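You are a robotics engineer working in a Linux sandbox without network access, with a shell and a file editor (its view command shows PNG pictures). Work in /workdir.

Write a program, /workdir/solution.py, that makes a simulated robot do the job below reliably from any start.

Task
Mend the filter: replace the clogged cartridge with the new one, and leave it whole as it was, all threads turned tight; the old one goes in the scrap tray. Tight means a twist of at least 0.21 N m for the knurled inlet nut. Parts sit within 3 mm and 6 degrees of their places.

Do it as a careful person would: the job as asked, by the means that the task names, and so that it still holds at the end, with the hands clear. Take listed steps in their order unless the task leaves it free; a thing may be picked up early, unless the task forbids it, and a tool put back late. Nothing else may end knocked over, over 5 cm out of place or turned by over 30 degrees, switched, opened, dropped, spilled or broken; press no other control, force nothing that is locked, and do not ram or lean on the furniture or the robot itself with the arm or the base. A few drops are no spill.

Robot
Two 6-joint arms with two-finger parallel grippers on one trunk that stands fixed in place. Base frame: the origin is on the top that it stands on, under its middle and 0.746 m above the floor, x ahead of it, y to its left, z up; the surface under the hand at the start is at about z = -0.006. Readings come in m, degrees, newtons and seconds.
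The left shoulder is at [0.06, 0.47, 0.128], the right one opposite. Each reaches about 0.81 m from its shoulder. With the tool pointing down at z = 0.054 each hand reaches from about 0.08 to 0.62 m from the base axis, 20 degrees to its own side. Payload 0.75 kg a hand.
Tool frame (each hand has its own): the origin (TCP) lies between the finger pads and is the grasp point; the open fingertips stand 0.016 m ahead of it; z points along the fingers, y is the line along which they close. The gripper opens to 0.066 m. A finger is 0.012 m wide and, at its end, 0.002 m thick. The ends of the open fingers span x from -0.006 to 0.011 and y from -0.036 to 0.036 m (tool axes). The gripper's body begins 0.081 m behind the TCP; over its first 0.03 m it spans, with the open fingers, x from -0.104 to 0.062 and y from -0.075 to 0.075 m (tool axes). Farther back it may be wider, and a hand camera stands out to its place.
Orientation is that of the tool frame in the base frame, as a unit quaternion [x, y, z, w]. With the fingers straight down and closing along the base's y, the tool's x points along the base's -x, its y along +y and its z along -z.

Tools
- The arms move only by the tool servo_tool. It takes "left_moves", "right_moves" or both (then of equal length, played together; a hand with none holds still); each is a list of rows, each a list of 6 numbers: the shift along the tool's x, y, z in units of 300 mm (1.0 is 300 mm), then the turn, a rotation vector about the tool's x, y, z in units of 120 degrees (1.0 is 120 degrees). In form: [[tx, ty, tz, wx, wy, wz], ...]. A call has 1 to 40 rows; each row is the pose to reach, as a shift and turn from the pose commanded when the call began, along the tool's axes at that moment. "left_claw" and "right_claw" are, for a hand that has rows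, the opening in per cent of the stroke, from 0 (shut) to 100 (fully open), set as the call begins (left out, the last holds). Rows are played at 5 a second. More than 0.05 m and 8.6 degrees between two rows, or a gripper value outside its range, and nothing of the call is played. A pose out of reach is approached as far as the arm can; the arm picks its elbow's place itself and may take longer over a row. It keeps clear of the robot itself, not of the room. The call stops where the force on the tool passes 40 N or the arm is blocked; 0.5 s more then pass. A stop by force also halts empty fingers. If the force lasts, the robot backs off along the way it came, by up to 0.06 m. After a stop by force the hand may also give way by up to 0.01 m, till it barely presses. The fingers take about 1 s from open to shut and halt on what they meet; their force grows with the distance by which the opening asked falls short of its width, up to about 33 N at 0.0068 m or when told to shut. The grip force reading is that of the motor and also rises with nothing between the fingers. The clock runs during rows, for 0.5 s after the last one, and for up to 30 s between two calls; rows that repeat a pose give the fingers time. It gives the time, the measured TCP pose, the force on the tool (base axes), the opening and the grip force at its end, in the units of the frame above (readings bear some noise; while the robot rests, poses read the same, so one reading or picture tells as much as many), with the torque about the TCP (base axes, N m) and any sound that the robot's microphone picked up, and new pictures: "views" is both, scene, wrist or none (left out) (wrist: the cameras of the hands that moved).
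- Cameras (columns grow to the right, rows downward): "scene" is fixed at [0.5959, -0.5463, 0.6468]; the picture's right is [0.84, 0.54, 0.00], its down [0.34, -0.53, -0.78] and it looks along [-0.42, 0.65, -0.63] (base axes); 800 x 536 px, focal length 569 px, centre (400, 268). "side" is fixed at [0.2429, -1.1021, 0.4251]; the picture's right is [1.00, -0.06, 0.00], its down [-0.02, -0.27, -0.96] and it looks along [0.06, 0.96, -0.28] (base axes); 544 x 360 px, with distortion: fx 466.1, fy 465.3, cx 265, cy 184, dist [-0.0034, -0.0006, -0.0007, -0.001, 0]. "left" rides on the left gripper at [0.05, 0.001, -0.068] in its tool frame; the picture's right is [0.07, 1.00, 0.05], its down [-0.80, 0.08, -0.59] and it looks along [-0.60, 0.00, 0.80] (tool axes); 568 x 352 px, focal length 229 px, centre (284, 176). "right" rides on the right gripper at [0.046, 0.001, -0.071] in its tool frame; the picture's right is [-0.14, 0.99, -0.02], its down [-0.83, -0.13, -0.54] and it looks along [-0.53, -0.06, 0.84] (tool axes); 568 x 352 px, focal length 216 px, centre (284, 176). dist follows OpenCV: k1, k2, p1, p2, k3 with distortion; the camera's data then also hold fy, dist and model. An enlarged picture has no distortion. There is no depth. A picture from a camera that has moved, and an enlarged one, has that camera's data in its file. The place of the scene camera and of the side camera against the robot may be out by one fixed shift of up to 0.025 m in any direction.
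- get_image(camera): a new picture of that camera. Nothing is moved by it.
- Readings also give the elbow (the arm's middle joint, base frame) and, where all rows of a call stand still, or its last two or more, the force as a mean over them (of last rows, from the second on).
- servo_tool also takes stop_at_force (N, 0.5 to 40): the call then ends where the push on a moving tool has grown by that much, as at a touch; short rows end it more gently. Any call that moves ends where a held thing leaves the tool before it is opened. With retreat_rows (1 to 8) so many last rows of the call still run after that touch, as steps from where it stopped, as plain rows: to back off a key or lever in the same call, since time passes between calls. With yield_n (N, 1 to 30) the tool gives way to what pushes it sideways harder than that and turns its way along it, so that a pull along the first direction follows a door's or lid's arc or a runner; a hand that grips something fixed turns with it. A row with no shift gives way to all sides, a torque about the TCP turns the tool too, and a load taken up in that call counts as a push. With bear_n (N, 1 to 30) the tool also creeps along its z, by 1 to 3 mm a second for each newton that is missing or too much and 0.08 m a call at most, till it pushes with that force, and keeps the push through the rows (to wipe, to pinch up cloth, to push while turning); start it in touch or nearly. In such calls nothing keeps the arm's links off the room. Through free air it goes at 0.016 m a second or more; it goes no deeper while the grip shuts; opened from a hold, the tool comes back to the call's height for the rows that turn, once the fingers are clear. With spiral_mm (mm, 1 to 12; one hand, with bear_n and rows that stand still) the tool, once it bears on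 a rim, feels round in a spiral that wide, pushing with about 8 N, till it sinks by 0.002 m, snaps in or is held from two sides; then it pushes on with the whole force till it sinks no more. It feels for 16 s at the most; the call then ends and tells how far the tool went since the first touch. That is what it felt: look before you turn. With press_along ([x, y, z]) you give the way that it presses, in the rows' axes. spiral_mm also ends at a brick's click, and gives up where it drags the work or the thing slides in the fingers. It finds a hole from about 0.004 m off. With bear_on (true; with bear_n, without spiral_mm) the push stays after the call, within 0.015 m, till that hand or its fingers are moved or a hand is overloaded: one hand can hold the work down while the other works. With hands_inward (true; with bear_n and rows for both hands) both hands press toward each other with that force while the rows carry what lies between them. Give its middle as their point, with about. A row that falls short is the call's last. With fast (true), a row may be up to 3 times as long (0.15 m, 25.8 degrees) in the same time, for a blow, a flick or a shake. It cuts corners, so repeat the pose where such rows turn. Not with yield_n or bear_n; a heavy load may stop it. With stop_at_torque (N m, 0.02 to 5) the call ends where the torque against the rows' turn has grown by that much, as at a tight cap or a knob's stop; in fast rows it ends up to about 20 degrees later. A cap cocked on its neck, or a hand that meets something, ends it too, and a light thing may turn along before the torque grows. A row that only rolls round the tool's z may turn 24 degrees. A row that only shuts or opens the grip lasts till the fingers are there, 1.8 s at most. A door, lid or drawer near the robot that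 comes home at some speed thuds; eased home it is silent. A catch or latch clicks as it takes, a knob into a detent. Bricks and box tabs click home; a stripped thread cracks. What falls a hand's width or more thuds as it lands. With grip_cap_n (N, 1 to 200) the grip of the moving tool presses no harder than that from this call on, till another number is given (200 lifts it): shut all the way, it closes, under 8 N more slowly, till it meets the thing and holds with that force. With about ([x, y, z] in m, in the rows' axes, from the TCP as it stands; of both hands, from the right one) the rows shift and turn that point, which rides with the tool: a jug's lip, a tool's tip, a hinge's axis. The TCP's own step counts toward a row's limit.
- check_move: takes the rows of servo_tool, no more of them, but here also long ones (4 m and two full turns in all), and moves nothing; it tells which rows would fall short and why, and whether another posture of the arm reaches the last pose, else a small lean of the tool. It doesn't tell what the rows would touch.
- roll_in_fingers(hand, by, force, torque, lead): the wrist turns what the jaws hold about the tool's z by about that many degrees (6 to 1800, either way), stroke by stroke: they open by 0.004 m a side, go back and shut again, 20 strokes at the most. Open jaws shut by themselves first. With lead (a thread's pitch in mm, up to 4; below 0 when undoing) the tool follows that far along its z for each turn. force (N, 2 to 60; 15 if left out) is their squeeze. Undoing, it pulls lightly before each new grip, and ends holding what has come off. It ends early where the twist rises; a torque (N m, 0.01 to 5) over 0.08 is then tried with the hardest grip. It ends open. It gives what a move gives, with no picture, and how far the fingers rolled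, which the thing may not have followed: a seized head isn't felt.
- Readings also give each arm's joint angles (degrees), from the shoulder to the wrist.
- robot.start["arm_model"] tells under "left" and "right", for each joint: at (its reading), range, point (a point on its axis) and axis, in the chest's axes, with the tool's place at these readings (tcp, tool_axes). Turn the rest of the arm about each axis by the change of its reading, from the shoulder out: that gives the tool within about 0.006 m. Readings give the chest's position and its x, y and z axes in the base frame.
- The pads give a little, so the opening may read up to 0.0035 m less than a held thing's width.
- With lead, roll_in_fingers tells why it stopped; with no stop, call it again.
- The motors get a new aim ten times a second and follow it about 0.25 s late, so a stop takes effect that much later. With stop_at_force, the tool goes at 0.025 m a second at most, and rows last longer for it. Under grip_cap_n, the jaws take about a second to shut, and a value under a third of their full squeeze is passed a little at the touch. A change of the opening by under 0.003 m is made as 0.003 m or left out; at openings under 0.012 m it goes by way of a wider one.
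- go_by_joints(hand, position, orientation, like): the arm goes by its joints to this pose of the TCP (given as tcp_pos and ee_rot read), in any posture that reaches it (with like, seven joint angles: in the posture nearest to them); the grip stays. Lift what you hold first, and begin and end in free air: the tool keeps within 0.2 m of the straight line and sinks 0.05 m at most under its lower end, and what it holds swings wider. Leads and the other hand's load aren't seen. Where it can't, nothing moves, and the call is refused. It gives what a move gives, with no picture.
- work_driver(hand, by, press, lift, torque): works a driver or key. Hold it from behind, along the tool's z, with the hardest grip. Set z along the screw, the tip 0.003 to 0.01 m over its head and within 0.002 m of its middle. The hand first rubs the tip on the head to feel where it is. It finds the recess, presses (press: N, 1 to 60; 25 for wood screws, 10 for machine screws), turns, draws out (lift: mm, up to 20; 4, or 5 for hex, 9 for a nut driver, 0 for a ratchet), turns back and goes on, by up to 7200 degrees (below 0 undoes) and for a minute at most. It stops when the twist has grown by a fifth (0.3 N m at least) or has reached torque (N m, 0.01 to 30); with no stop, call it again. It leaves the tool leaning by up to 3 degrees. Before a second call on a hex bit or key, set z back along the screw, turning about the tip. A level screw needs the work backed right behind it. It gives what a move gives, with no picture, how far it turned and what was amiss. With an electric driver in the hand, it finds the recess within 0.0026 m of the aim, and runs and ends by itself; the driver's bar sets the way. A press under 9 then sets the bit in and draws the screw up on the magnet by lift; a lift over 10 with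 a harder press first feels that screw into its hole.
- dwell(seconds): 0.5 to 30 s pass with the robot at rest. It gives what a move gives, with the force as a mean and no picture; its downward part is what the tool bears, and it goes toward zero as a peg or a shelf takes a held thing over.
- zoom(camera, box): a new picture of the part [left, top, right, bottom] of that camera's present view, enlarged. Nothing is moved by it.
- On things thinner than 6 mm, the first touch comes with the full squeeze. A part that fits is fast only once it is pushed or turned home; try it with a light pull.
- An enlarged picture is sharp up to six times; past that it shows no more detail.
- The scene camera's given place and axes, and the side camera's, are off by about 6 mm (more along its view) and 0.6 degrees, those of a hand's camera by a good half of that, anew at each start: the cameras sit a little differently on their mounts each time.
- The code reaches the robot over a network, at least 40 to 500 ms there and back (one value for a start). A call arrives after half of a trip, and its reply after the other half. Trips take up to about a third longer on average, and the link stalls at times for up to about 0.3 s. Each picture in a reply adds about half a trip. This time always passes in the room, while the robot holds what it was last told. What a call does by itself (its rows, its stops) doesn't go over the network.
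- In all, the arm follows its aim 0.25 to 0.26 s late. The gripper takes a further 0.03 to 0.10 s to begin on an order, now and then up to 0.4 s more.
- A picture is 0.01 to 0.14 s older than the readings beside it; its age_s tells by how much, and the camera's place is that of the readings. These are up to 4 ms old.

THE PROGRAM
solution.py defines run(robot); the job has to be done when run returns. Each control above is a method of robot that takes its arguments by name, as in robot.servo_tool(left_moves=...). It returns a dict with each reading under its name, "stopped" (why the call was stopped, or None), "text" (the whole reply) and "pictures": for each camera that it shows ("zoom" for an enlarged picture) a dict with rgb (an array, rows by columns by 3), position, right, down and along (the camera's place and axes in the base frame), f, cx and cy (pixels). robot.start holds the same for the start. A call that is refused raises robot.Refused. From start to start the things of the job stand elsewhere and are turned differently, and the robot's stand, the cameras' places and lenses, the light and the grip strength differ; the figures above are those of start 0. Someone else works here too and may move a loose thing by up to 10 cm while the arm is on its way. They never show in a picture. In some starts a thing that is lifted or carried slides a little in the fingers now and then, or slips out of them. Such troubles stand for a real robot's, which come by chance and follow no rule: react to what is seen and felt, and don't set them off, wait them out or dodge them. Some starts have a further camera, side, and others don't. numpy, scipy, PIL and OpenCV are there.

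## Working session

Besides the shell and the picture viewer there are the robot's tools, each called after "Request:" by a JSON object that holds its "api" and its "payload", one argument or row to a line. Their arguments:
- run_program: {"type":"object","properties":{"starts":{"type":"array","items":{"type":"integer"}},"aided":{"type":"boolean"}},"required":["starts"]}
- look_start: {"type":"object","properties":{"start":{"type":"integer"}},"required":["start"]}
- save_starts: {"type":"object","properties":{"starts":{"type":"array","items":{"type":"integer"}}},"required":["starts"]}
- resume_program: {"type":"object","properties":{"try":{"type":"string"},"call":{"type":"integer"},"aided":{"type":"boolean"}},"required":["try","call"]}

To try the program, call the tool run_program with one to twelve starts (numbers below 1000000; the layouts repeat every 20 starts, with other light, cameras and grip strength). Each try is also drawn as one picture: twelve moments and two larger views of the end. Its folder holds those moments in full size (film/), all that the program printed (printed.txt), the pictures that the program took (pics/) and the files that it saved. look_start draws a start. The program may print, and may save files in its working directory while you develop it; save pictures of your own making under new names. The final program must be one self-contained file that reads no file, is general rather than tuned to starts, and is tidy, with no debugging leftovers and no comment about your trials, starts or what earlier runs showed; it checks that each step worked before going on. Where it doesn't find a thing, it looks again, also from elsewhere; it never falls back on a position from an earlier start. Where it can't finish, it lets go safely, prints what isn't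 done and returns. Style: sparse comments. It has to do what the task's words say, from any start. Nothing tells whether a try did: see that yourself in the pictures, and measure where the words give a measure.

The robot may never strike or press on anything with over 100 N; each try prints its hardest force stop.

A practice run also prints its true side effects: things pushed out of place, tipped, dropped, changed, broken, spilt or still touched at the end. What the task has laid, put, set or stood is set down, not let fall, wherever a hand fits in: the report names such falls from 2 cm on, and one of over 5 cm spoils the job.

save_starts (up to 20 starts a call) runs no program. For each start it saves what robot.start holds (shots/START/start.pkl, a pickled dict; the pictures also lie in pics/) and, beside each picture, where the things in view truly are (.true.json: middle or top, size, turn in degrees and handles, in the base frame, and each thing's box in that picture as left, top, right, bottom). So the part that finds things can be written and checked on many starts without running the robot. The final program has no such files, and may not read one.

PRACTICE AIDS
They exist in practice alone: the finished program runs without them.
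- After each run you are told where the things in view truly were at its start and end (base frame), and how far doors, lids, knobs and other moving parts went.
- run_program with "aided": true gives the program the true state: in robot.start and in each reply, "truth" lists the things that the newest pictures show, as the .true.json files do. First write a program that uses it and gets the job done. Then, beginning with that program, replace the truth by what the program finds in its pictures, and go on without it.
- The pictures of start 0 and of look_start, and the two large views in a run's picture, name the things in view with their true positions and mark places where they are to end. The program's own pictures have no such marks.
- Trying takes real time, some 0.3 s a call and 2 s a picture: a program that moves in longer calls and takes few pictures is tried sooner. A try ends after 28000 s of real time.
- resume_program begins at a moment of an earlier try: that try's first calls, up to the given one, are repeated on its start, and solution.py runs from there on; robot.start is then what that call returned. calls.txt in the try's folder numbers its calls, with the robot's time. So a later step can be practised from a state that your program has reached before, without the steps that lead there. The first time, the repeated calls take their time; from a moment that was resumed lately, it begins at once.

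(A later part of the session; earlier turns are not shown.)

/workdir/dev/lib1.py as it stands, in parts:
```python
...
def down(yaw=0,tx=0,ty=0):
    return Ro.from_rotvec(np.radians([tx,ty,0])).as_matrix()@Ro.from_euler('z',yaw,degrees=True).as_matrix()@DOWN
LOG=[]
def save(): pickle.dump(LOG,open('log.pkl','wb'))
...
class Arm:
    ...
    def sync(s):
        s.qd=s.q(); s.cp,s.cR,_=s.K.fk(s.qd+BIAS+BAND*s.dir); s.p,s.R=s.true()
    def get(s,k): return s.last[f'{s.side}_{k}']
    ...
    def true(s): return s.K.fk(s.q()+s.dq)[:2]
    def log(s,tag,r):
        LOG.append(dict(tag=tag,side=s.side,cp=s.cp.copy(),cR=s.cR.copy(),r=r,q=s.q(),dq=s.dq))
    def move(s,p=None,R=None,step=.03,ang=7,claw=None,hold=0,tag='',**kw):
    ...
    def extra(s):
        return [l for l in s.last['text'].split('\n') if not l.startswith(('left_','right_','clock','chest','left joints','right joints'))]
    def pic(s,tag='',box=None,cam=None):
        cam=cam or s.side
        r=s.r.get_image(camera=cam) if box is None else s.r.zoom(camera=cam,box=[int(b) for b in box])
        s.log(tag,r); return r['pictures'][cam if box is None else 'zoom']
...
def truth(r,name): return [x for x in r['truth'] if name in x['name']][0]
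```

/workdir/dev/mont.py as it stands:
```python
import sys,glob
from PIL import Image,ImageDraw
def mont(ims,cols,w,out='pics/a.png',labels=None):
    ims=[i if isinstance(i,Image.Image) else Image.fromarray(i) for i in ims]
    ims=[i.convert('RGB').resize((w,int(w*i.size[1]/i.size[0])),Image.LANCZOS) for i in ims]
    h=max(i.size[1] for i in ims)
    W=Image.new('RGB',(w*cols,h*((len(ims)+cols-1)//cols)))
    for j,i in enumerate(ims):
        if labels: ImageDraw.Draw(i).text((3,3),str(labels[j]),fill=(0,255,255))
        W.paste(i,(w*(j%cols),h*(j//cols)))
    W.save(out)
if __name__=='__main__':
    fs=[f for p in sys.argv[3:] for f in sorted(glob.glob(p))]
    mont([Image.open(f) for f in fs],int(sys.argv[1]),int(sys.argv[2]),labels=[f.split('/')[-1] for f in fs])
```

Request:
{"api": "run_program", "payload": {
  "starts": [0],
  "aided": true
}}

```text
start 0: the program ran to its end; ended at 182 s after 81 calls; force stops 0; side effects: sf shell is still touched; picture: runs/007_start0/film.png
truly, at the start (base frame, m): new cartridge middle [0.271, 0.016, 0.005], turned 84.0 degrees; filter shell middle [0.294, 0.15, 0.073], turned -82.0 degrees; knurled inlet nut middle [0.294, 0.15, 0.126], turned 91.0 degrees; scrap top [0.4, -0.15, -0.003], turned -86.0 degrees; leaflet middle [0.517, 0.198, 0.135], turned -71.0 degrees; scrap tray middle [0.4, -0.15, 0.004], turned -86.0 degrees
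truly, at the end (base frame, m): mineral cartridge middle [0.294, 0.15, 0.051], turned -82.0 degrees; new cartridge middle [0.271, 0.016, 0.005], turned 84.0 degrees; carbon cartridge middle [0.294, 0.15, 0.096], turned -82.0 degrees; filter shell middle [0.294, 0.151, 0.215], turned -82.0 degrees; knurled inlet nut middle [0.201, 0.25, 0.006], turned -7.0 degrees; clogged cartridge middle [0.294, 0.15, 0.073], turned -82.0 degrees; scrap top [0.4, -0.15, -0.003], turned -86.0 degrees; leaflet middle [0.517, 0.198, 0.135], turned -71.0 degrees; scrap tray middle [0.4, -0.15, 0.004], turned -86.0 degrees
0525 32.9  [([0.294, 0.151, 0.109], -83.0, 1)] []
up t=176.5 p [0.2942 0.1508 0.1448] err [ 0.2  0.8 -5.2] tilt [-0.6  0.6] F [0.8, -1.6, -3.5] T [-0.1, -0.11, 0.02] w 0.0525 33.1  [([0.295, 0.151, 0.124], -82.0, 1)] []
up t=177.3 p [0.2945 0.1506 0.1602] err [ 0.5  0.6 -4.8] tilt [-0.6  0.7] F [0.5, -1.2, -3.5] T [-0.11, -0.08, -0.01] w 0.0525 32.5  [([0.295, 0.151, 0.139], -82.0, 1)] []
up t=178.1 p [0.2941 0.1509 0.1749] err [ 0.1  0.9 -5.1] tilt [-0.6  0.6] F [0.8, -0.3, -3.9] T [-0.07, -0.11, -0.03] w 0.0525 32.8  [([0.294, 0.151, 0.154], -82.0, 1)] []
up t=178.9 p [0.2942 0.1514 0.1914] err [ 0.2  1.4 -3.6] tilt [-0.5  0.6] F [0.1, -1.2, -3.7] T [-0.1, -0.05, 0.03] w 0.0525 33.0  [([0.294, 0.152, 0.17], -82.0, 1)] []
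up t=179.8 p [0.2942 0.1514 0.2066] err [ 0.2  1.4 -3.4] tilt [-0.5  0.6] F [0.9, -1.5, -4.5] T [-0.09, -0.11, 0.0] w 0.0525 33.2  [([0.294, 0.151, 0.186], -82.0, 1)] []
up t=180.6 p [0.2942 0.1514 0.2213] err [ 0.2  1.4 -3.7] tilt [-0.5  0.6] F [0.3, -1.8, -3.7] T [-0.1, -0.09, -0.06] w 0.0525 33.3  [([0.294, 0.151, 0.201], -82.0, 1)] []
up t=181.4 p [0.2942 0.1516 0.2359] err [ 0.2  1.6 -4.1] tilt [-0.5  0.6] F [1.0, 0.3, -4.0] T [-0.11, -0.13, -0.01] w 0.0525 32.6  [([0.294, 0.151, 0.215], -82.0, 0)] []
[{'name': 'mineral cartridge', 'centre': [0.294, 0.15, 0.051], 'size': [0.042, 0.042, 0.022], 'yaw': -82.0, 'tilt': 0, 'foot_top_z': [0.04, 0.062]}, {'name': 'new cartridge', 'centre': [0.271, 0.016, 0.005], 'size': [0.042, 0.042, 0.022], 'yaw': 84.0, 'tilt': 0, 'foot_top_z': [-0.006, 0.016]}, {'name': 'carbon cartridge', 'centre': [0.294, 0.15, 0.096], 'size': [0.042, 0.042, 0.022], 'yaw': -82.0, 'tilt': 0, 'foot_top_z': [0.084, 0.107]}, {'name': 'filter shell', 'centre': [0.294, 0.151, 0.215], 'size': [0.053, 0.053, 0.079], 'yaw': -82.0, 'tilt': 0, 'foot_top_z': [0.176, 0.255]}, {'name': 'knurled inlet nut', 'centre': [0.201, 0.25, 0.006], 'size': [0.031, 0.031, 0.025], 'yaw': -7.0, 'tilt': 0, 'foot_top_z': [-0.006, 0.019]}, {'name': 'clogged cartridge', 'centre': [0.294, 0.15, 0.073], 'size': [0.042, 0.042, 0.022], 'yaw': -82.0, 'tilt': 0, 'foot_top_z': [0.062, 0.084]}, {'name': 'scrap', 'top': [0.4, -0.15, -0.003], 'size': [0.113, 0.089], 'yaw': -86.0}, {'name': 'leaflet', 'centre': [0.517, 0.198, 0.135], 'size': [0.449, 0.206, 0.284], 'yaw': -71.0, 'tilt': 0, 'foot_top_z': [-0.006, 0.277]}, {'name': 'scrap tray', 'centre': [0.4, -0.15, 0.004], 'size': [0.119, 0.094, 0.021], 'yaw': -86.0, 'tilt': 0, 'foot_top_z': [-0.006, 0.015]}]
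```

```bash
cd /workdir && cat > dev/logm.py <<'EOF'
import sys,pickle,glob; sys.path.insert(0,'dev')
from mont import mont
L=[l for l in pickle.load(open(glob.glob(f'runs/{sys.argv[1]}*')[0]+'/log.pkl','rb')) if l['r']['pictures']]
if len(sys.argv)>4: L=[L[i] for i in eval(sys.argv[4])]
mont([list(l['r']['pictures'].values())[0]['rgb'] for l in L],int(sys.argv[2]),int(sys.argv[3]),labels=[f"{i} {l['tag']}" for i,l in enumerate(L)])
EOF
python3 dev/logm.py 007 4 420; head -32 runs/007*/printed.txt | cut -c1-190; cat runs/007*/calls.txt | tail -3
```

```text
at t=9.7 p [0.2935 0.1499 0.1314] err [-2.2 -0.1 -2.7] tilt [-0.2  0.2] F [-3.8, 4.5, -0.9] T [-0.13, -0.12, -0.01] w 0.0661 0.1  [([0.294, 0.15, 0.126], 91.0, 0)] []
turn t=17.2 p [0.2945 0.1507 0.132 ] err [ 0.5  0.7 -0.7] tilt [-0.1  0.4] F [0.6, 0.5, 8.3] T [0.03, 0.05, -0.03] w 0.0293 33.9  [([0.294, 0.15, 0.127], -91.0, 0)] []
turn t=32.3 p [0.2946 0.1505 0.1322] err [ 0.6  0.5 -1.3] tilt [-0.1  0.3] F [1.4, 1.2, 6.3] T [-0.08, 0.0, -0.09] w 0.029 33.0  [([0.294, 0.15, 0.128], 86.0, 0)] []
turn t=47.4 p [0.2945 0.1505 0.1328] err [ 0.5  0.5 -1.4] tilt [-0.1  0.3] F [1.7, 1.0, 3.9] T [-0.14, 0.03, -0.07] w 0.029 33.7  [([0.294, 0.15, 0.128], -94.0, 0)] []
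turn t=62.1 p [0.2949 0.1504 0.1336] err [ 0.9  0.4 -1.4] tilt [-0.1  0.4] F [-0.3, 1.4, 3.3] T [-0.25, -0.03, -0.08] w 0.029 33.0  [([0.294, 0.15, 0.129], 85.0, 0)] []
turn t=76.6 p [0.2944 0.1504 0.1344] err [ 0.4  0.4 -1.3] tilt [-0.1  0.4] F [1.1, 1.0, 1.7] T [-0.21, 0.03, -0.04] w 0.029 33.3  [([0.294, 0.15, 0.13], -96.0, 0)] []
turn t=90.9 p [0.2942 0.1505 0.1354] err [ 0.2  0.5 -1.1] tilt [-0.1  0.4] F [0.7, 1.2, 2.5] T [-0.13, 0.1, -0.03] w 0.029 33.1  [([0.294, 0.15, 0.131], 84.0, 0)] []
turn t=105.2 p [0.2949 0.1509 0.1362] err [ 0.9  0.9 -1. ] tilt [-0.2  0.4] F [0.1, 0.8, 1.4] T [-0.27, -0.08, -0.05] w 0.029 33.3  [([0.294, 0.15, 0.132], -96.0, 0)] []
turn t=119.5 p [0.2945 0.1507 0.137 ] err [ 0.5  0.7 -1. ] tilt [-0.2  0.2] F [0.2, 0.7, 1.4] T [-0.23, 0.02, -0.02] w 0.029 32.9  [([0.294, 0.15, 0.133], 84.0, 0)] []
turn t=134.0 p [0.2949 0.151  0.1381] err [ 0.9  1.  -0.6] tilt [-0.3  0.2] F [-0.7, 2.1, 1.8] T [-0.34, -0.1, -0.01] w 0.029 33.3  [([0.294, 0.15, 0.133], -96.0, 0)] []
pull t=134.8 p [0.2951 0.1509 0.1406] err [  1.1   0.9 -10.1] tilt [-0.5  0.6] F [2.5, -1.8, -23.3] T [-0.24, -0.25, 0.0] w 0.0293 33.3  [([0.294, 0.15, 0.133], -96.0, 0)] []
turn t=150.9 p [0.294  0.1502 0.1364] err [-0.   0.2 -3.1] tilt [-0.3  0.2] F [0.8, -1.6, 3.8] T [0.1, 0.06, -0.03] w 0.029 33.6  [([0.294, 0.15, 0.134], 84.0, 1)] []
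pull t=151.7 p [0.2935 0.1512 0.1474] err [-0.5  1.2 -4.1] tilt [-0.3  0.4] F [-0.1, -0.8, -3.8] T [-0.07, -0.11, -0.03] w 0.029 32.7  [([0.294, 0.151, 0.145], 84.0, 1)] []
held t=156.2 p [0.1992 0.2493 0.1916] err [-0.8 -0.7  1.6] tilt [ 0.2 -0.5] F [2.8, -4.2, 0.3] T [-0.12, -0.09, -0.02] w 0.029 33.3  [([0.199, 0.249, 0.189], -6.0, 1)] []
down t=159.2 p [0.1998 0.2484 0.0206] err [-0.2 -1.6  0.6] tilt [-0.1 -0.2] F [0.9, -1.6, 2.3] T [0.12, 0.06, -0.05] w 0.029 32.9  [([0.2, 0.249, 0.018], -7.0, 0)] []
down t=160.0 p [0.2    0.2484 0.0176] err [-0.  -1.6  0.6] tilt [-0.1 -0.4] F [0.4, -0.7, 2.9] T [0.12, 0.04, -0.03] w 0.029 33.4  [([0.2, 0.249, 0.015], -7.0, 0)] []
down t=160.8 p [0.2001 0.2486 0.0145] err [ 0.1 -1.4  0.5] tilt [-0.1 -0.4] F [0.0, -0.9, 2.2] T [0.14, 0.07, -0.03] w 0.029 32.8  [([0.2, 0.249, 0.012], -7.0, 0)] []
down t=161.7 p [0.2002 0.2484 0.0119] err [ 0.2 -1.6  0.9] tilt [-0.1 -0.4] F [0.0, -0.8, 2.2] T [0.12, 0.03, -0.04] w 0.029 33.2  [([0.2, 0.249, 0.009], -7.0, 0)] []
down t=162.5 p [0.1997 0.249  0.0103] err [-0.3 -1.   2.3] tilt [-0.1 -0.4] F [-2.3, 2.0, 11.5] T [0.08, 0.19, -0.09] w 0.029 33.0  [([0.2, 0.25, 0.008], -7.0, 0)] []
left t=166.0 p [0.1981 0.2504 0.0804] err [-1.9  0.4  0.4] tilt [-0.1 -0.1] F [0.0, -0.6, -3.4] T [-0.15, -0.07, 0.01] w 0.0658 0.1  [([0.201, 0.25, 0.006], -7.0, 0)] []
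shell t=173.0 p [0.2942 0.1504 0.0944] err [ 0.2  0.4 -0.6] tilt [-0.2  0.1] F [-0.5, 1.2, 3.9] T [0.13, 0.04, 0.03] w 0.0525 32.8  [([0.295, 0.151, 0.073], -83.0, 0)] []
up t=174.0 p [0.2938 0.1508 0.1004] err [-0.2  0.8 -4.6] tilt [-0.7  0.6] F [1.0, -0.9, -3.3] T [-0.08, -0.1, -0.06] w 0.0525 32.9  [([0.294, 0.151, 0.08], -83.0, 1)] []
up t=174.8 p [0.2937 0.1512 0.1155] err [-0.3  1.2 -4.5] tilt [-0.7  0.6] F [0.7, -0.3, -3.6] T [-0.11, -0.07, -0.01] w 0.0525 32.6  [([0.294, 0.152, 0.095], -83.0, 1)] []
up t=175.7 p [0.2941 0.1507 0.1303] err [ 0.1  0.7 -4.7] tilt [-0.6  0.6] F [0.9, -0.4, -3.6] T [-0.1, -0.12, 0.01] w 0.0525 32.9  [([0.294, 0.151, 0.109], -83.0, 1)] []
up t=176.5 p [0.2942 0.1508 0.1448] err [ 0.2  0.8 -5.2] tilt [-0.6  0.6] F [0.8, -1.6, -3.5] T [-0.1, -0.11, 0.02] w 0.0525 33.1  [([0.295, 0.151, 0.124], -82.0, 1)] []
up t=177.3 p [0.2945 0.1506 0.1602] err [ 0.5  0.6 -4.8] tilt [-0.6  0.7] F [0.5, -1.2, -3.5] T [-0.11, -0.08, -0.01] w 0.0525 32.5  [([0.295, 0.151, 0.139], -82.0, 1)] []
up t=178.1 p [0.2941 0.1509 0.1749] err [ 0.1  0.9 -5.1] tilt [-0.6  0.6] F [0.8, -0.3, -3.9] T [-0.07, -0.11, -0.03] w 0.0525 32.8  [([0.294, 0.151, 0.154], -82.0, 1)] []
up t=178.9 p [0.2942 0.1514 0.1914] err [ 0.2  1.4 -3.6] tilt [-0.5  0.6] F [0.1, -1.2, -3.7] T [-0.1, -0.05, 0.03] w 0.0525 33.0  [([0.294, 0.152, 0.17], -82.0, 1)] []
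up t=179.8 p [0.2942 0.1514 0.2066] err [ 0.2  1.4 -3.4] tilt [-0.5  0.6] F [0.9, -1.5, -4.5] T [-0.09, -0.11, 0.0] w 0.0525 33.2  [([0.294, 0.151, 0.186], -82.0, 1)] []
up t=180.6 p [0.2942 0.1514 0.2213] err [ 0.2  1.4 -3.7] tilt [-0.5  0.6] F [0.3, -1.8, -3.7] T [-0.1, -0.09, -0.06] w 0.0525 33.3  [([0.294, 0.151, 0.201], -82.0, 1)] []
up t=181.4 p [0.2942 0.1516 0.2359] err [ 0.2  1.6 -4.1] tilt [-0.5  0.6] F [1.0, 0.3, -4.0] T [-0.11, -0.13, -0.01] w 0.0525 32.6  [([0.294, 0.151, 0.215], -82.0, 0)] []
[{'name': 'mineral cartridge', 'centre': [0.294, 0.15, 0.051], 'size': [0.042, 0.042, 0.022], 'yaw': -82.0, 'tilt': 0, 'foot_top_z': [0.04, 0.062]}, {'name': 'new cartridge', 'centre': [0.27
79 181.4 s servo_tool
80 181.5 s get_image
81 181.7 s zoom
```

View /workdir/pics/a.png

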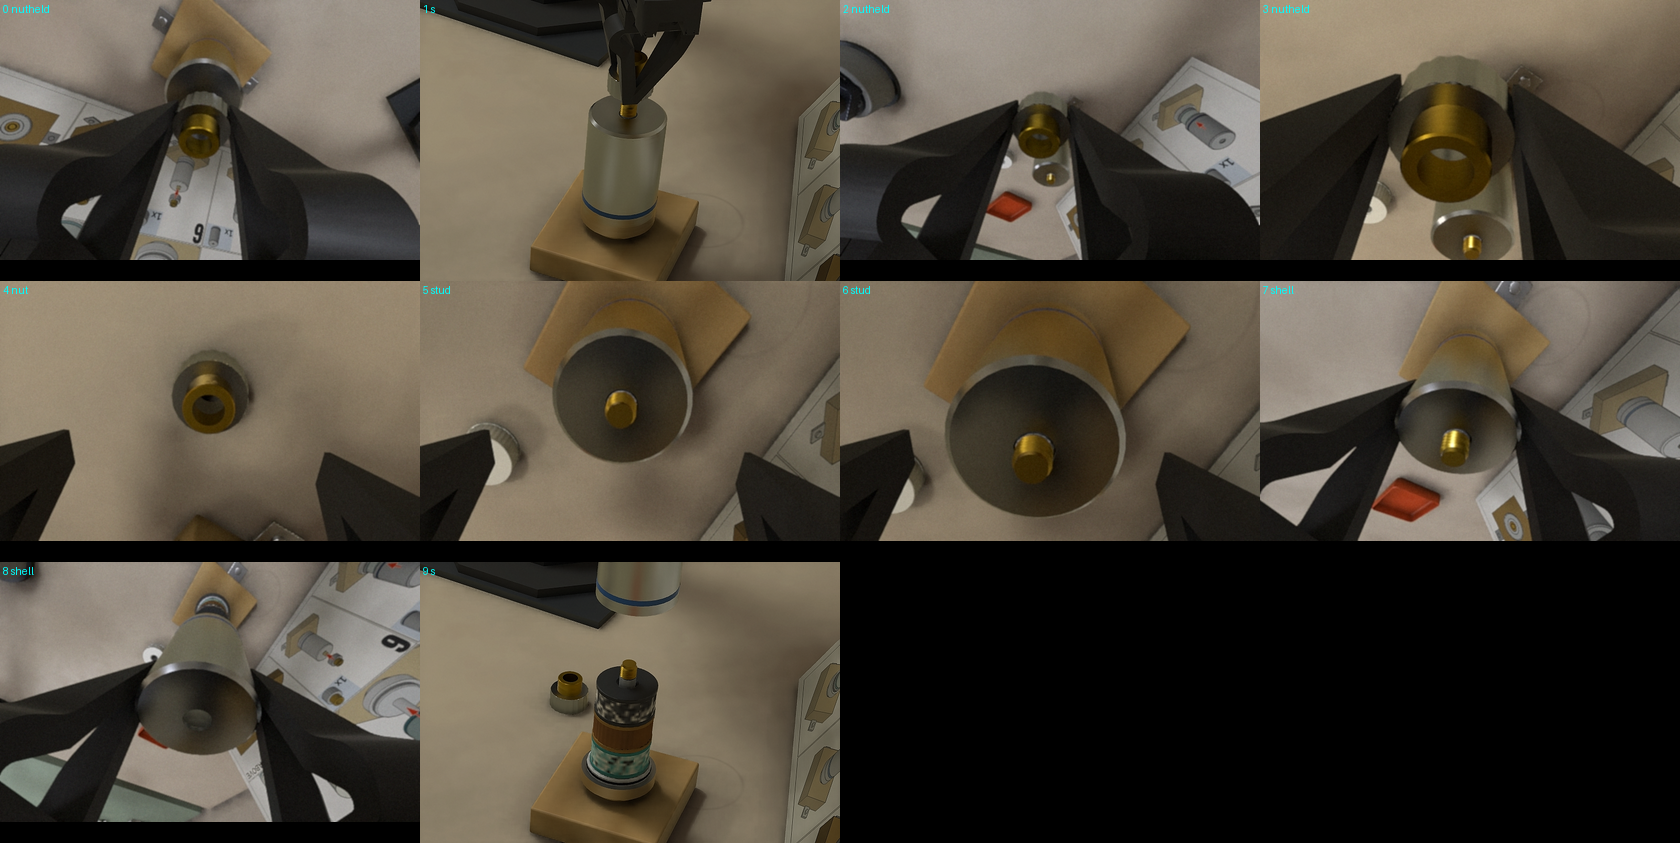

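```bash
cd /workdir && cat > dev/xc.py <<'EOF'
X=np.array([(0.0095), (6e-05), (0.00041), (-0.0168), (-0.00467), (0.03194), (0.00272), (0.00341), (0.00105), (-0.00131), (0.00167), (0.0002)])
SB=[440,170,520,290];F=np.array([.294,.15,0]);HB=[154,40,414,200];HH=[134,80,434,266]
def brief(a,t,N):
    p,R=a.true();print(t,((p-F)*1e3).round(1),'F',a.get('contact_force'),'Tz',a.get('ft_torque')[2],a.get('gripper_width'),[(((np.array(x['centre'])-F)*1e3).round(),x['yaw'],x['tilt']) for x in a.last['truth'] if N in x['name']],a.extra())
def touch(a,xy,z0,z1,f=5):
    a.move([xy[0],xy[1],z0]);a.move([xy[0],xy[1],z1],step=.0015,stop_at_force=f)
EOF
cat > dev/x6.py <<'EOF'
def run(robot):
    print('arm_model' in robot.start)
    a=Arm(robot,'left');a.dq=X[:6];a.dir=np.array([0,1,-1,0,1,0]);a.sync()
    a.move([.28,.29,.2],down(-50));touch(a,[.28,.29],.065,.045);brief(a,'shell set','shell')
    a.move(claw=100,hold=1);a.move([.28,.29,.13]);a.pic('shell',HB);a.move([.28,.29,.18])
    a.move(F+.18*Z);a.pic('stack',HB);a.move(F+.14*Z);a.pic('stack',HB)
    a.move(F+.104*Z);a.move(claw=0,hold=1);brief(a,'carbon','carbon');a.pic('carbon',HH)
    a.move(F+.17*Z,step=.01);a.pic('carbon',HH);brief(a,'carbon','carbon')
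    a.move([.16,.12,.17]);touch(a,[.16,.12],.025,.005);brief(a,'carbon set','carbon')
    a.move(claw=100,hold=1);a.move([.16,.12,.08]);a.pic('carbon',HB);a.move([.16,.12,.17])
    a.move(F+.17*Z);a.move(F+.13*Z);a.pic('clog',HB)
    a.move(F+.082*Z);a.move(claw=0,hold=1);brief(a,'clog','clog');a.pic('clog',HH)
    a.move(F+.17*Z,step=.01);a.pic('clog',HH);brief(a,'clog','clog');a.pic('s',[455,195,505,270],'scene')
    for d in [(0,0),(1,0),(2,0),(3,0),(4,0),(0,1),(0,2),(0,3),(0,4),(-2,0),(-3,0),(-4,0)]:
        p=F+a.R@np.array([d[0],d[1],0])*1e-3
        a.move(p+.16*Z);a.move(p+.142*Z);brief(a,d,'clog');a.move(p+.115*Z,step=.0015,stop_at_force=8);brief(a,'   ->','clog');a.move(a.p*[1,1,0]+.16*Z,down(-50),step=.01)
    save()
EOF
cat dev/lib1.py dev/vis1.py dev/xc.py dev/x6.py > solution.py
```

```text
(no output)
```

Request:
{"api": "resume_program", "payload": {
  "try": "007_start0",
  "call": 79,
  "aided": true
}}

```text
start 0: the program ran to its end; ended at 291 s after 80 calls; force stops 0; side effects: sf clogged is still touched; picture: runs/008_start0/film.png
truly, at the start (base frame, m): new cartridge middle [0.271, 0.016, 0.005], turned 84.0 degrees; filter shell middle [0.294, 0.15, 0.073], turned -82.0 degrees; knurled inlet nut middle [0.294, 0.15, 0.126], turned 91.0 degrees; scrap top [0.4, -0.15, -0.003], turned -86.0 degrees; leaflet middle [0.517, 0.198, 0.135], turned -71.0 degrees; scrap tray middle [0.4, -0.15, 0.004], turned -86.0 degrees
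truly, at the end (base frame, m): mineral cartridge middle [0.294, 0.15, 0.051], turned -82.0 degrees; new cartridge middle [0.271, 0.016, 0.005], turned 84.0 degrees; carbon cartridge middle [0.161, 0.126, 0.005], turned -102.0 degrees; filter shell middle [0.285, 0.286, 0.033], turned -83.0 degrees; knurled inlet nut middle [0.201, 0.25, 0.006], turned -7.0 degrees; clogged cartridge middle [0.295, 0.15, 0.152], turned -88.0 degrees; scrap top [0.4, -0.15, -0.003], turned -86.0 degrees; leaflet middle [0.517, 0.198, 0.135], turned -71.0 degrees; scrap tray middle [0.4, -0.15, 0.004], turned -86.0 degrees
y([  1.,   2., 135.]), -82.0, 1)] []
   -> [  1.7  -1.2 119.4] F [0.1, -1.4, 2.2] Tz 0.01 0.0409 [(array([  1.,   1., 109.]), -82.0, 1)] []
(0, 3) [  2.5   0.  146.3] F [1.1, -0.1, 1.8] Tz 0.01 0.0409 [(array([  1.,   2., 136.]), -82.0, 1)] []
   -> [  1.9  -1.  118.8] F [0.2, -0.5, 2.5] Tz 0.04 0.0409 [(array([  1.,   1., 108.]), -82.0, 1)] []
(0, 4) [  4.    3.1 146.7] F [-0.7, -0.7, 2.6] Tz 0.02 0.0409 [(array([  3.,   5., 136.]), -82.0, 1)] []
!! stopped in row 5 (left hand): the force on the tool changed by as much as was asked; the commanded pose now lies on the row's line, as far along as the tool got []
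   -> [  4.2   2.9 144.6] F [-0.5, 1.0, 2.0] Tz 0.01 0.0409 [(array([  3.,   5., 134.]), -82.0, 1)] ["stopped in row 5 (left hand): the force on the tool changed by as much as was asked; the commanded pose now lies on the row's line, as far along as the tool got"]
(-2, 0) [  0.6  -4.1 146.5] F [0.5, -0.6, 1.4] Tz -0.04 0.0406 [(array([  0.,  -2., 136.]), -88.0, 1)] []
!! stopped in row 5 (left hand): the force on the tool changed by as much as was asked; the commanded pose now lies on the row's line, as far along as the tool got []
   -> [  1.2  -2.6 142.9] F [-1.0, 1.1, -2.1] Tz -0.02 0.0406 [(array([  0.,  -1., 132.]), -88.0, 1)] ["stopped in row 5 (left hand): the force on the tool changed by as much as was asked; the commanded pose now lies on the row's line, as far along as the tool got"]
(-3, 0) [  0.2  -3.1 148. ] F [-0.8, 0.6, 2.3] Tz 0.01 0.0406 [(array([ -1.,  -1., 137.]), -89.0, 0)] []
!! stopped in row 6 (left hand): the force on the tool changed by as much as was asked; the commanded pose now lies on the row's line, as far along as the tool got []
   -> [  1.7  -3.2 143.2] F [-0.6, 1.5, -1.8] Tz 0.02 0.0406 [(array([  0.,  -1., 133.]), -89.0, 0)] ["stopped in row 6 (left hand): the force on the tool changed by as much as was asked; the commanded pose now lies on the row's line, as far along as the tool got"]
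(-4, 0) [  2.4  -2.9 147.8] F [0.1, 0.0, 1.5] Tz 0.01 0.0406 [(array([  1.,  -1., 137.]), -88.0, 1)] []
!! stopped in row 6 (left hand): the force on the tool changed by as much as was asked; the commanded pose now lies on the row's line, as far along as the tool got []
   -> [  2.2  -2.6 143. ] F [-0.7, 1.4, -1.3] Tz -0.02 0.0406 [(array([  1.,  -1., 132.]), -88.0, 1)] ["stopped in row 6 (left hand): the force on the tool changed by as much as was asked; the commanded pose now lies on the row's line, as far along as the tool got"]
```

```bash
cd /workdir && python3 dev/logm.py 008 4 420; head -12 runs/008*/printed.txt | cut -c1-190; cat runs/008*/calls.txt | tail -2
```

```text
True
!! stopped in row 14 (left hand): the force on the tool changed by as much as was asked; the commanded pose now lies on the row's line, as far along as the tool got []
shell set [ -9.4 136.2  53.4] F [-0.4, -0.4, -2.0] Tz 0.0 0.0525 [(array([ -9., 136.,  33.]), -83.0, 0)] ["stopped in row 14 (left hand): the force on the tool changed by as much as was aske
carbon [  0.1  -0.3 105.4] F [1.1, -1.9, 4.8] Tz -0.02 0.0409 [(array([ 0.,  0., 96.]), -82.0, 0)] []
carbon [  0.7  -0.1 168.7] F [-0.3, -0.4, -2.9] Tz -0.02 0.0409 [(array([  1.,   0., 159.]), -82.0, 1)] []
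!! stopped in row 5 (left hand): the held thing left the tool; the commanded pose is now the measured one []
!! stopped in row 12 (left hand): the force on the tool changed by as much as was asked; the commanded pose now lies on the row's line, as far along as the tool got []
carbon set [-134.9  -32.1   34.3] F [-0.4, 0.8, -1.2] Tz 0.03 0.0 [(array([-129.,  -21.,    5.]), -102.0, 0)] ["stopped in row 12 (left hand): the force on the tool changed by as much as was
clog [ 1.4 -1.7 83.7] F [-1.6, 1.0, 2.5] Tz -0.02 0.0409 [(array([ 1.,  1., 73.]), -82.0, 0)] []
clog [  0.5   0.2 169.9] F [0.5, -0.5, -4.2] Tz -0.01 0.0409 [(array([ -1.,   2., 159.]), -82.0, 0)] []
(0, 0) [  1.4  -1.1 145.8] F [-0.7, -0.8, 1.8] Tz 0.01 0.0409 [(array([  0.,   1., 135.]), -82.0, 1)] []
   -> [  1.2  -0.7 119.2] F [0.0, -1.4, 1.9] Tz -0.03 0.0409 [(array([  0.,   1., 109.]), -82.0, 1)] []
158 289.9 s servo_tool
159 291.0 s servo_tool
```

View /workdir/pics/a.png

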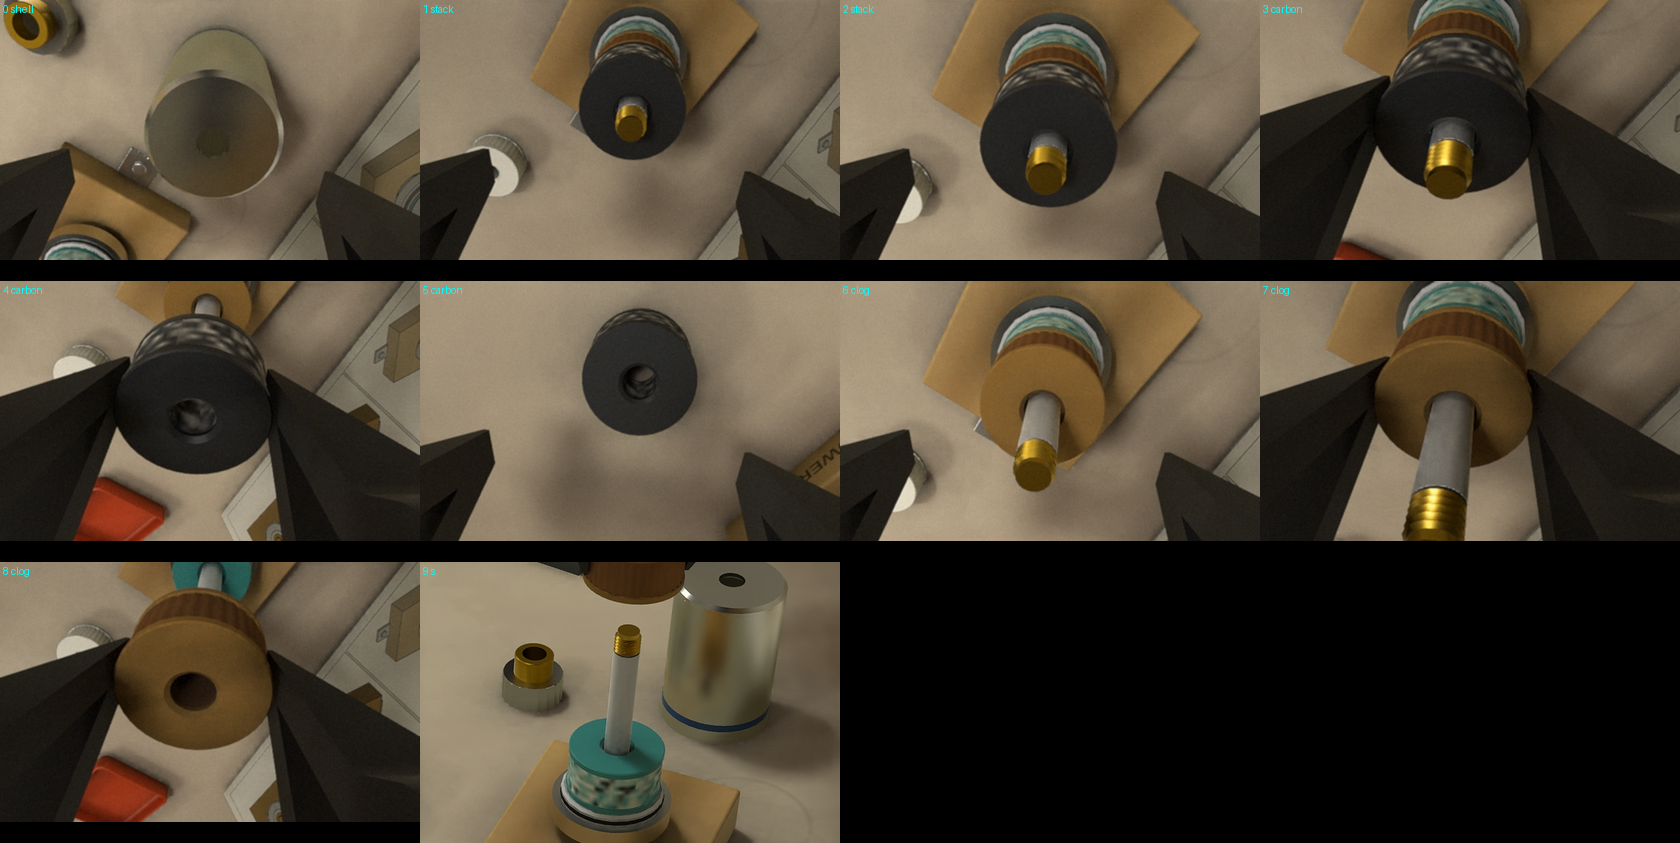

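```bash
cd /workdir && sed -n 11,28p runs/008*/printed.txt | cut -c1-130; python3 -c "
import pickle
L=pickle.load(open('runs/008_start0/log.pkl','rb'))
for l in L[14:20]:
    r=l['r']
    if 'clock' in r: print(r['clock'],r['left_tcp_pos'],r['left_gripper_width'],r['left_contact_force'],r.get('heard'),r['stopped'],[(x['centre'],x['tilt']) for x in r['truth'] if 'carb' in x['name']])
"
```

```text
(0, 0) [  1.4  -1.1 145.8] F [-0.7, -0.8, 1.8] Tz 0.01 0.0409 [(array([  0.,   1., 135.]), -82.0, 1)] []
   -> [  1.2  -0.7 119.2] F [0.0, -1.4, 1.9] Tz -0.03 0.0409 [(array([  0.,   1., 109.]), -82.0, 1)] []
(1, 0) [  1.7   0.2 146.5] F [0.5, 0.1, 2.1] Tz -0.02 0.0409 [(array([  0.,   2., 136.]), -81.0, 1)] []
   -> [  1.   -1.1 119.2] F [0.3, -1.7, 3.1] Tz 0.0 0.0409 [(array([  0.,   1., 109.]), -81.0, 0)] []
(2, 0) [ -0.6   1.  146. ] F [0.3, -1.3, 2.1] Tz -0.03 0.0409 [(array([ -2.,   3., 136.]), -81.0, 0)] []
   -> [  0.8  -1.1 121. ] F [2.4, -3.1, 3.6] Tz -0.02 0.0409 [(array([  0.,   1., 111.]), -81.0, 1)] []
(3, 0) [ -1.2   2.8 144.4] F [0.3, -0.2, 4.1] Tz -0.01 0.0409 [(array([ -2.,   5., 134.]), -81.0, 1)] []
!! stopped in row 5 (left hand): the force on the tool changed by as much as was asked; the commanded pose now lies on the row's l
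   -> [ -0.9   2.3 144.3] F [-1.9, 0.5, -0.9] Tz -0.01 0.0409 [(array([ -2.,   4., 134.]), -81.0, 1)] ["stopped in row 5 (left han
(4, 0) [ -2.8   2.9 147.4] F [0.3, -0.2, 1.6] Tz -0.01 0.0409 [(array([ -4.,   5., 137.]), -82.0, 1)] []
!! stopped in row 5 (left hand): the force on the tool changed by as much as was asked; the commanded pose now lies on the row's l
   -> [ -3.7   3.9 145.2] F [-4.0, 3.7, -0.9] Tz 0.0 0.0409 [(array([ -5.,   6., 135.]), -82.0, 0)] ["stopped in row 5 (left hand)
(0, 1) [  1.3  -0.8 146.7] F [-0.2, -0.4, 1.4] Tz -0.02 0.0409 [(array([  0.,   1., 136.]), -82.0, 1)] []
   -> [  1.7  -1.1 119.1] F [0.8, -0.8, 2.2] Tz -0.01 0.0409 [(array([  1.,   1., 109.]), -82.0, 1)] []
(0, 2) [  1.8   0.1 145.3] F [0.0, -1.2, 1.3] Tz 0.02 0.0409 [(array([  1.,   2., 135.]), -82.0, 1)] []
   -> [  1.7  -1.2 119.4] F [0.1, -1.4, 2.2] Tz 0.01 0.0409 [(array([  1.,   1., 109.]), -82.0, 1)] []
(0, 3) [  2.5   0.  146.3] F [1.1, -0.1, 1.8] Tz 0.01 0.0409 [(array([  1.,   2., 136.]), -82.0, 1)] []
   -> [  1.9  -1.  118.8] F [0.2, -0.5, 2.5] Tz 0.04 0.0409 [(array([  1.,   1., 108.]), -82.0, 1)] []
200.2 [0.2946, 0.1508, 0.1689] 0.0409 [-0.3, -0.4, -2.9] None None [([0.295, 0.15, 0.159], 1)]
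201.9 [0.159, 0.1184, 0.1704] 0.0409 [1.2, -6.2, 1.0] None None [([0.159, 0.117, 0.16], 0)]
203.5 [0.1597, 0.118, 0.0444] 0.0261 [0.2, -1.1, 2.1] thud stopped in row 5 (left hand): the held thing left the tool; the commanded pose is now the measured one [([0.165, 0.129, 0.005], 0)]
206.6 [0.1597, 0.1189, 0.0344] 0.0 [-0.4, 0.8, -1.2] None stopped in row 12 (left hand): the force on the tool changed by as much as was asked; the commanded pose now lies on the row's line, as far along as the tool got [([0.165, 0.129, 0.005], 0)]
208.4 [0.1598, 0.1201, 0.0344] 0.0661 [-1.4, 2.5, -0.1] None None [([0.161, 0.126, 0.005], 0)]
```

```bash
cd /workdir && cat >> dev/xc.py <<'EOF'
def resync(a):
    a.sync();a.last=a.r.go_by_joints(hand=a.side,position=list(a.cp),orientation=list(Ro.from_matrix(a.cR).as_quat()),like=a.get('joint angles'))
def pick(a,N,dz):
    a.pic('x',cam='scene');t=truth(LOG[-1]['r'],N);c=np.array(t['centre']);c[2]=t['foot_top_z'][0]
    a.move(c*[1,1,0]+.18*Z,down(-50));a.move(c+dz*Z);a.move(claw=0,hold=1);brief(a,'got',N)
EOF
cat > dev/x7.py <<'EOF'
def run(robot):
    a=Arm(robot,'left');a.dq=X[:6];resync(a)
    G=F+[.001,-.001,0]
    a.move(G+.16*Z,down(-50));touch(a,G,.15,.075,12);brief(a,'in','clog');a.move(claw=100,hold=1);a.move(G+.18*Z);resync(a)
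    pick(a,'carbon',.021);a.move(a.p*[1,1,0]+.17*Z);a.move(F+.17*Z);brief(a,'over','carbon')
    e=(np.array(truth(a.last,'carbon')['centre'])-F-[0,.0004,0])*[1,1,0];touch(a,F-e,.15,.095,12);brief(a,'in','carbon');a.move(claw=100,hold=1);a.move(G+.18*Z);resync(a)
    pick(a,'shell',.06);a.move(a.p*[1,1,0]+.2*Z);a.move(F+.2*Z);brief(a,'over','shell')
    G=F-(np.array(truth(a.last,'shell')['centre'])-F-[0,.0004,0])*[1,1,0]
    for d in [(4,0),(0,4),(-3,0),(0,-3),(2,0),(0,0)]:
        p=G+a.R@np.array([d[0],d[1],0])*1e-3
        a.move(p+.2*Z,down(-50));a.move(p+.175*Z);brief(a,d,'shell');touch(a,p,.174,.13,12);brief(a,'  ->','shell')
        if not a.last['stopped']: a.move(p+.085*Z,step=.0015,stop_at_force=12);brief(a,'  ->','shell')
        if d!=(0,0): a.move(G+.2*Z,step=.01);resync(a)
    a.move(claw=100,hold=1);a.move(G+.18*Z);resync(a);brief(a,'left','shell')
    pick(a,'nut',.018);a.move(a.p*[1,1,0]+.17*Z);a.move(F+.17*Z,down(40));brief(a,'over','nut')
    save()
EOF
cat dev/lib1.py dev/vis1.py dev/xc.py dev/x7.py | sed "s/print('!!'.*; s.sync()/s.sync()/; s/step=.0015,stop_at_force=f/step=.002,stop_at_force=f/" > solution.py; sed -i "s/print('!!'.*; s.sync()/s.sync()/; s/return \[l for l in s.last/return [l[:50] for l in s.last/" dev/lib1.py
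```

```text
(no output)
```

Request:
{"api": "resume_program", "payload": {
  "try": "008_start0",
  "call": 159,
  "aided": true
}}

```text
start 0: the program ran to its end; ended at 447 s after 73 calls; force stops 0; side effects: sf nut is still touched; picture: runs/009_start0/film.png
truly, at the start (base frame, m): new cartridge middle [0.271, 0.016, 0.005], turned 84.0 degrees; filter shell middle [0.294, 0.15, 0.073], turned -82.0 degrees; knurled inlet nut middle [0.294, 0.15, 0.126], turned 91.0 degrees; scrap top [0.4, -0.15, -0.003], turned -86.0 degrees; leaflet middle [0.517, 0.198, 0.135], turned -71.0 degrees; scrap tray middle [0.4, -0.15, 0.004], turned -86.0 degrees
truly, at the end (base frame, m): mineral cartridge middle [0.295, 0.151, 0.051], turned -83.0 degrees; new cartridge middle [0.271, 0.016, 0.005], turned 84.0 degrees; carbon cartridge middle [0.295, 0.151, 0.096], turned -84.0 degrees; filter shell middle [0.295, 0.151, 0.073], turned -84.0 degrees; knurled inlet nut middle [0.296, 0.151, 0.159], turned 84.0 degrees; clogged cartridge middle [0.295, 0.151, 0.073], turned -84.0 degrees; scrap top [0.4, -0.15, -0.003], turned -86.0 degrees; leaflet middle [0.517, 0.198, 0.135], turned -71.0 degrees; scrap tray middle [0.4, -0.15, 0.004], turned -86.0 degrees
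 1.7] Tz 0.02 0.0522 [(array([  3.,   3., 110.]), -84.0, 2)] []
  -> [  4.1   1.2 107.5] F [-1.8, 1.6, -0.3] Tz -0.01 0.0522 [(array([ 4.,  2., 87.]), -84.0, 1)] ["stopped in row 20 (left hand): the force on the tool changed by as much as was asked; the commanded pose now lies on the row's line, as far along as the tool got"]
(-3, 0) [  3.3  -2.5 174.5] F [-0.2, -0.2, 1.1] Tz -0.03 0.0522 [(array([  3.,  -2., 154.]), -84.0, 1)] []
  -> [  3.1  -2.7 130.2] F [0.3, -0.8, 1.0] Tz 0.01 0.0522 [(array([  3.,  -2., 110.]), -84.0, 1)] []
  -> [  2.2  -2.6 107.1] F [-0.3, 0.4, -0.2] Tz 0.01 0.0522 [(array([ 2., -1., 87.]), -84.0, 1)] ["stopped in row 19 (left hand): the force on the tool changed by as much as was asked; the commanded pose now lies on the row's line, as far along as the tool got"]
(0, -3) [ -0.5  -2.2 176.5] F [0.7, 0.2, 1.1] Tz -0.04 0.0522 [(array([ -1.,  -1., 156.]), -84.0, 1)] []
  -> [ -0.8  -2.4 129.1] F [1.5, -0.8, 2.4] Tz 0.01 0.0522 [(array([ -1.,  -1., 109.]), -84.0, 1)] []
  -> [-0.3 -0.7 94.2] F [0.0, 1.0, -0.3] Tz -0.01 0.0522 [(array([ 0.,  0., 74.]), -84.0, 0)] ["stopped in row 29 (left hand): the force on the tool changed by as much as was asked; the commanded pose now lies on the row's line, as far along as the tool got"]
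(2, 0) [ -0.1   1.9 176.3] F [-0.5, -1.4, 0.9] Tz -0.01 0.0522 [(array([  0.,   3., 156.]), -84.0, 0)] []
  -> [  0.9   1.7 129.5] F [-0.3, -1.5, 1.7] Tz -0.03 0.0522 [(array([  1.,   3., 109.]), -84.0, 1)] []
  -> [ 0.2 -0.4 93.7] F [-1.3, 1.4, 0.8] Tz 0.01 0.0522 [(array([ 0.,  1., 73.]), -84.0, 0)] ["stopped in row 29 (left hand): the force on the tool changed by as much as was asked; the commanded pose now lies on the row's line, as far along as the tool got"]
(0, 0) [  2.6  -0.3 174.1] F [0.6, -0.8, 3.1] Tz 0.03 0.0522 [(array([  2.,   1., 154.]), -84.0, 0)] []
  -> [  2.1   0.1 129.4] F [1.1, 0.2, 1.8] Tz 0.0 0.0522 [(array([  2.,   1., 109.]), -84.0, 0)] []
  -> [ 1.  -0.4 93.4] F [0.6, -1.0, 3.2] Tz 0.06 0.0522 [(array([ 1.,  1., 73.]), -84.0, 0)] ["stopped in row 28 (left hand): the force on the tool changed by as much as was asked; the commanded pose now lies on the row's line, as far along as the tool got"]
left [  0.9   2.8 182.2] F [-0.7, 2.0, -2.8] Tz 0.01 0.0661 [(array([ 1.,  1., 73.]), -84.0, 0)] []
got [-94.1 100.   12.9] F [0.9, -1.0, 3.7] Tz 0.02 0.029 [(array([-93., 100.,   6.]), -7.0, 0)] []
over [  0.2   1.  168. ] F [-2.6, 4.6, -2.6] Tz -0.01 0.029 [(array([  1.,   1., 159.]), 84.0, 3)] []
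```

```bash
cd /workdir && head -14 runs/009*/printed.txt | cut -c1-140; tail -1 runs/009*/calls.txt
```

```text
in [ 0.5 -1.1 73.9] F [-1.8, 1.6, 3.4] Tz -0.04 0.0412 [(array([ 1.,  0., 82.]), -82.0, 1)] []
got [-135.5  -32.6   14.2] F [0.5, -1.3, 3.6] Tz 0.01 0.0409 [(array([-135.,  -31.,    5.]), -82.0, 0)] []
over [ -1.2   1.9 170. ] F [-3.7, 3.9, -2.2] Tz -0.01 0.0409 [(array([ -1.,   3., 162.]), -82.0, 1)] []
in [  0.6  -0.6 138.4] F [-2.0, 3.0, -3.0] Tz 0.0 0.0409 [(array([  0.,   1., 130.]), -82.0, 2)] ["stopped in row 8 (left hand): the force o
got [ -6.9 136.3  53. ] F [-0.2, -1.2, 6.1] Tz 0.01 0.0522 [(array([ -7., 138.,  33.]), -83.0, 0)] []
over [ -0.8  -1.  197.7] F [-3.6, 4.4, -3.8] Tz -0.01 0.0522 [(array([ -1.,   0., 177.]), -83.0, 1)] []
(4, 0) [ -2.7   1.7 175.2] F [1.7, -1.7, 2.2] Tz -0.02 0.0522 [(array([ -3.,   2., 155.]), -83.0, 0)] []
  -> [ -2.    2.2 129.8] F [0.3, -0.6, 1.9] Tz -0.02 0.0522 [(array([ -2.,   3., 109.]), -83.0, 0)] []
  -> [ 0.2  0.4 94.1] F [-1.0, 1.5, -0.1] Tz 0.0 0.0522 [(array([ 0.,  1., 73.]), -83.0, 0)] ["stopped in row 29 (left hand): the force on t
(0, 4) [  3.7   4.1 174.6] F [0.4, 0.6, 1.8] Tz -0.01 0.0522 [(array([  3.,   5., 154.]), -84.0, 1)] []
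  -> [  3.7   1.6 130.1] F [-0.5, 0.1, 1.7] Tz 0.02 0.0522 [(array([  3.,   3., 110.]), -84.0, 2)] []
  -> [  4.1   1.2 107.5] F [-1.8, 1.6, -0.3] Tz -0.01 0.0522 [(array([ 4.,  2., 87.]), -84.0, 1)] ["stopped in row 20 (left hand): the force
(-3, 0) [  3.3  -2.5 174.5] F [-0.2, -0.2, 1.1] Tz -0.03 0.0522 [(array([  3.,  -2., 154.]), -84.0, 1)] []
  -> [  3.1  -2.7 130.2] F [0.3, -0.8, 1.0] Tz 0.01 0.0522 [(array([  3.,  -2., 110.]), -84.0, 1)] []
232 446.9 s servo_tool
```

```bash
cd /workdir && cat > dev/x8.py <<'EOF'
def run(robot):
    a=Arm(robot,'left');a.dq=X[:6];resync(a)
    G=F+[-.001,0,0]
    a.move(G+.16*Z,down(40));a.move(G+.15*Z);brief(a,'over','nut');a.move(G+.135*Z,step=.0015,stop_at_force=4);brief(a,'touch','nut')
    p=a.true()[0];z=p[2]
    for i in range(14):
        z-=.00075
        a.move([G[0],G[1],z],down(-140),ang=20,stop_at_torque=.15);brief(a,f'turn {a.last["clock"]}','nut')
        if a.last['stopped']: break
        a.move(claw=70,hold=1);a.move(R=down(40),ang=20);a.move(claw=0,hold=1)
    w=np.degrees(np.arctan2(-a.R[1,0],-a.R[0,0]));print(w)
    for i in range(25):
        w-=3;a.move(R=down(w),hold=1);R=a.true()[1];brief(a,f'{w:.1f} {np.degrees(np.arctan2(-R[1,0],-R[0,0])):.1f}','nut')
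    save()
EOF
cat dev/lib1.py dev/vis1.py dev/xc.py dev/x8.py > solution.py
```

```text
(no output)
```

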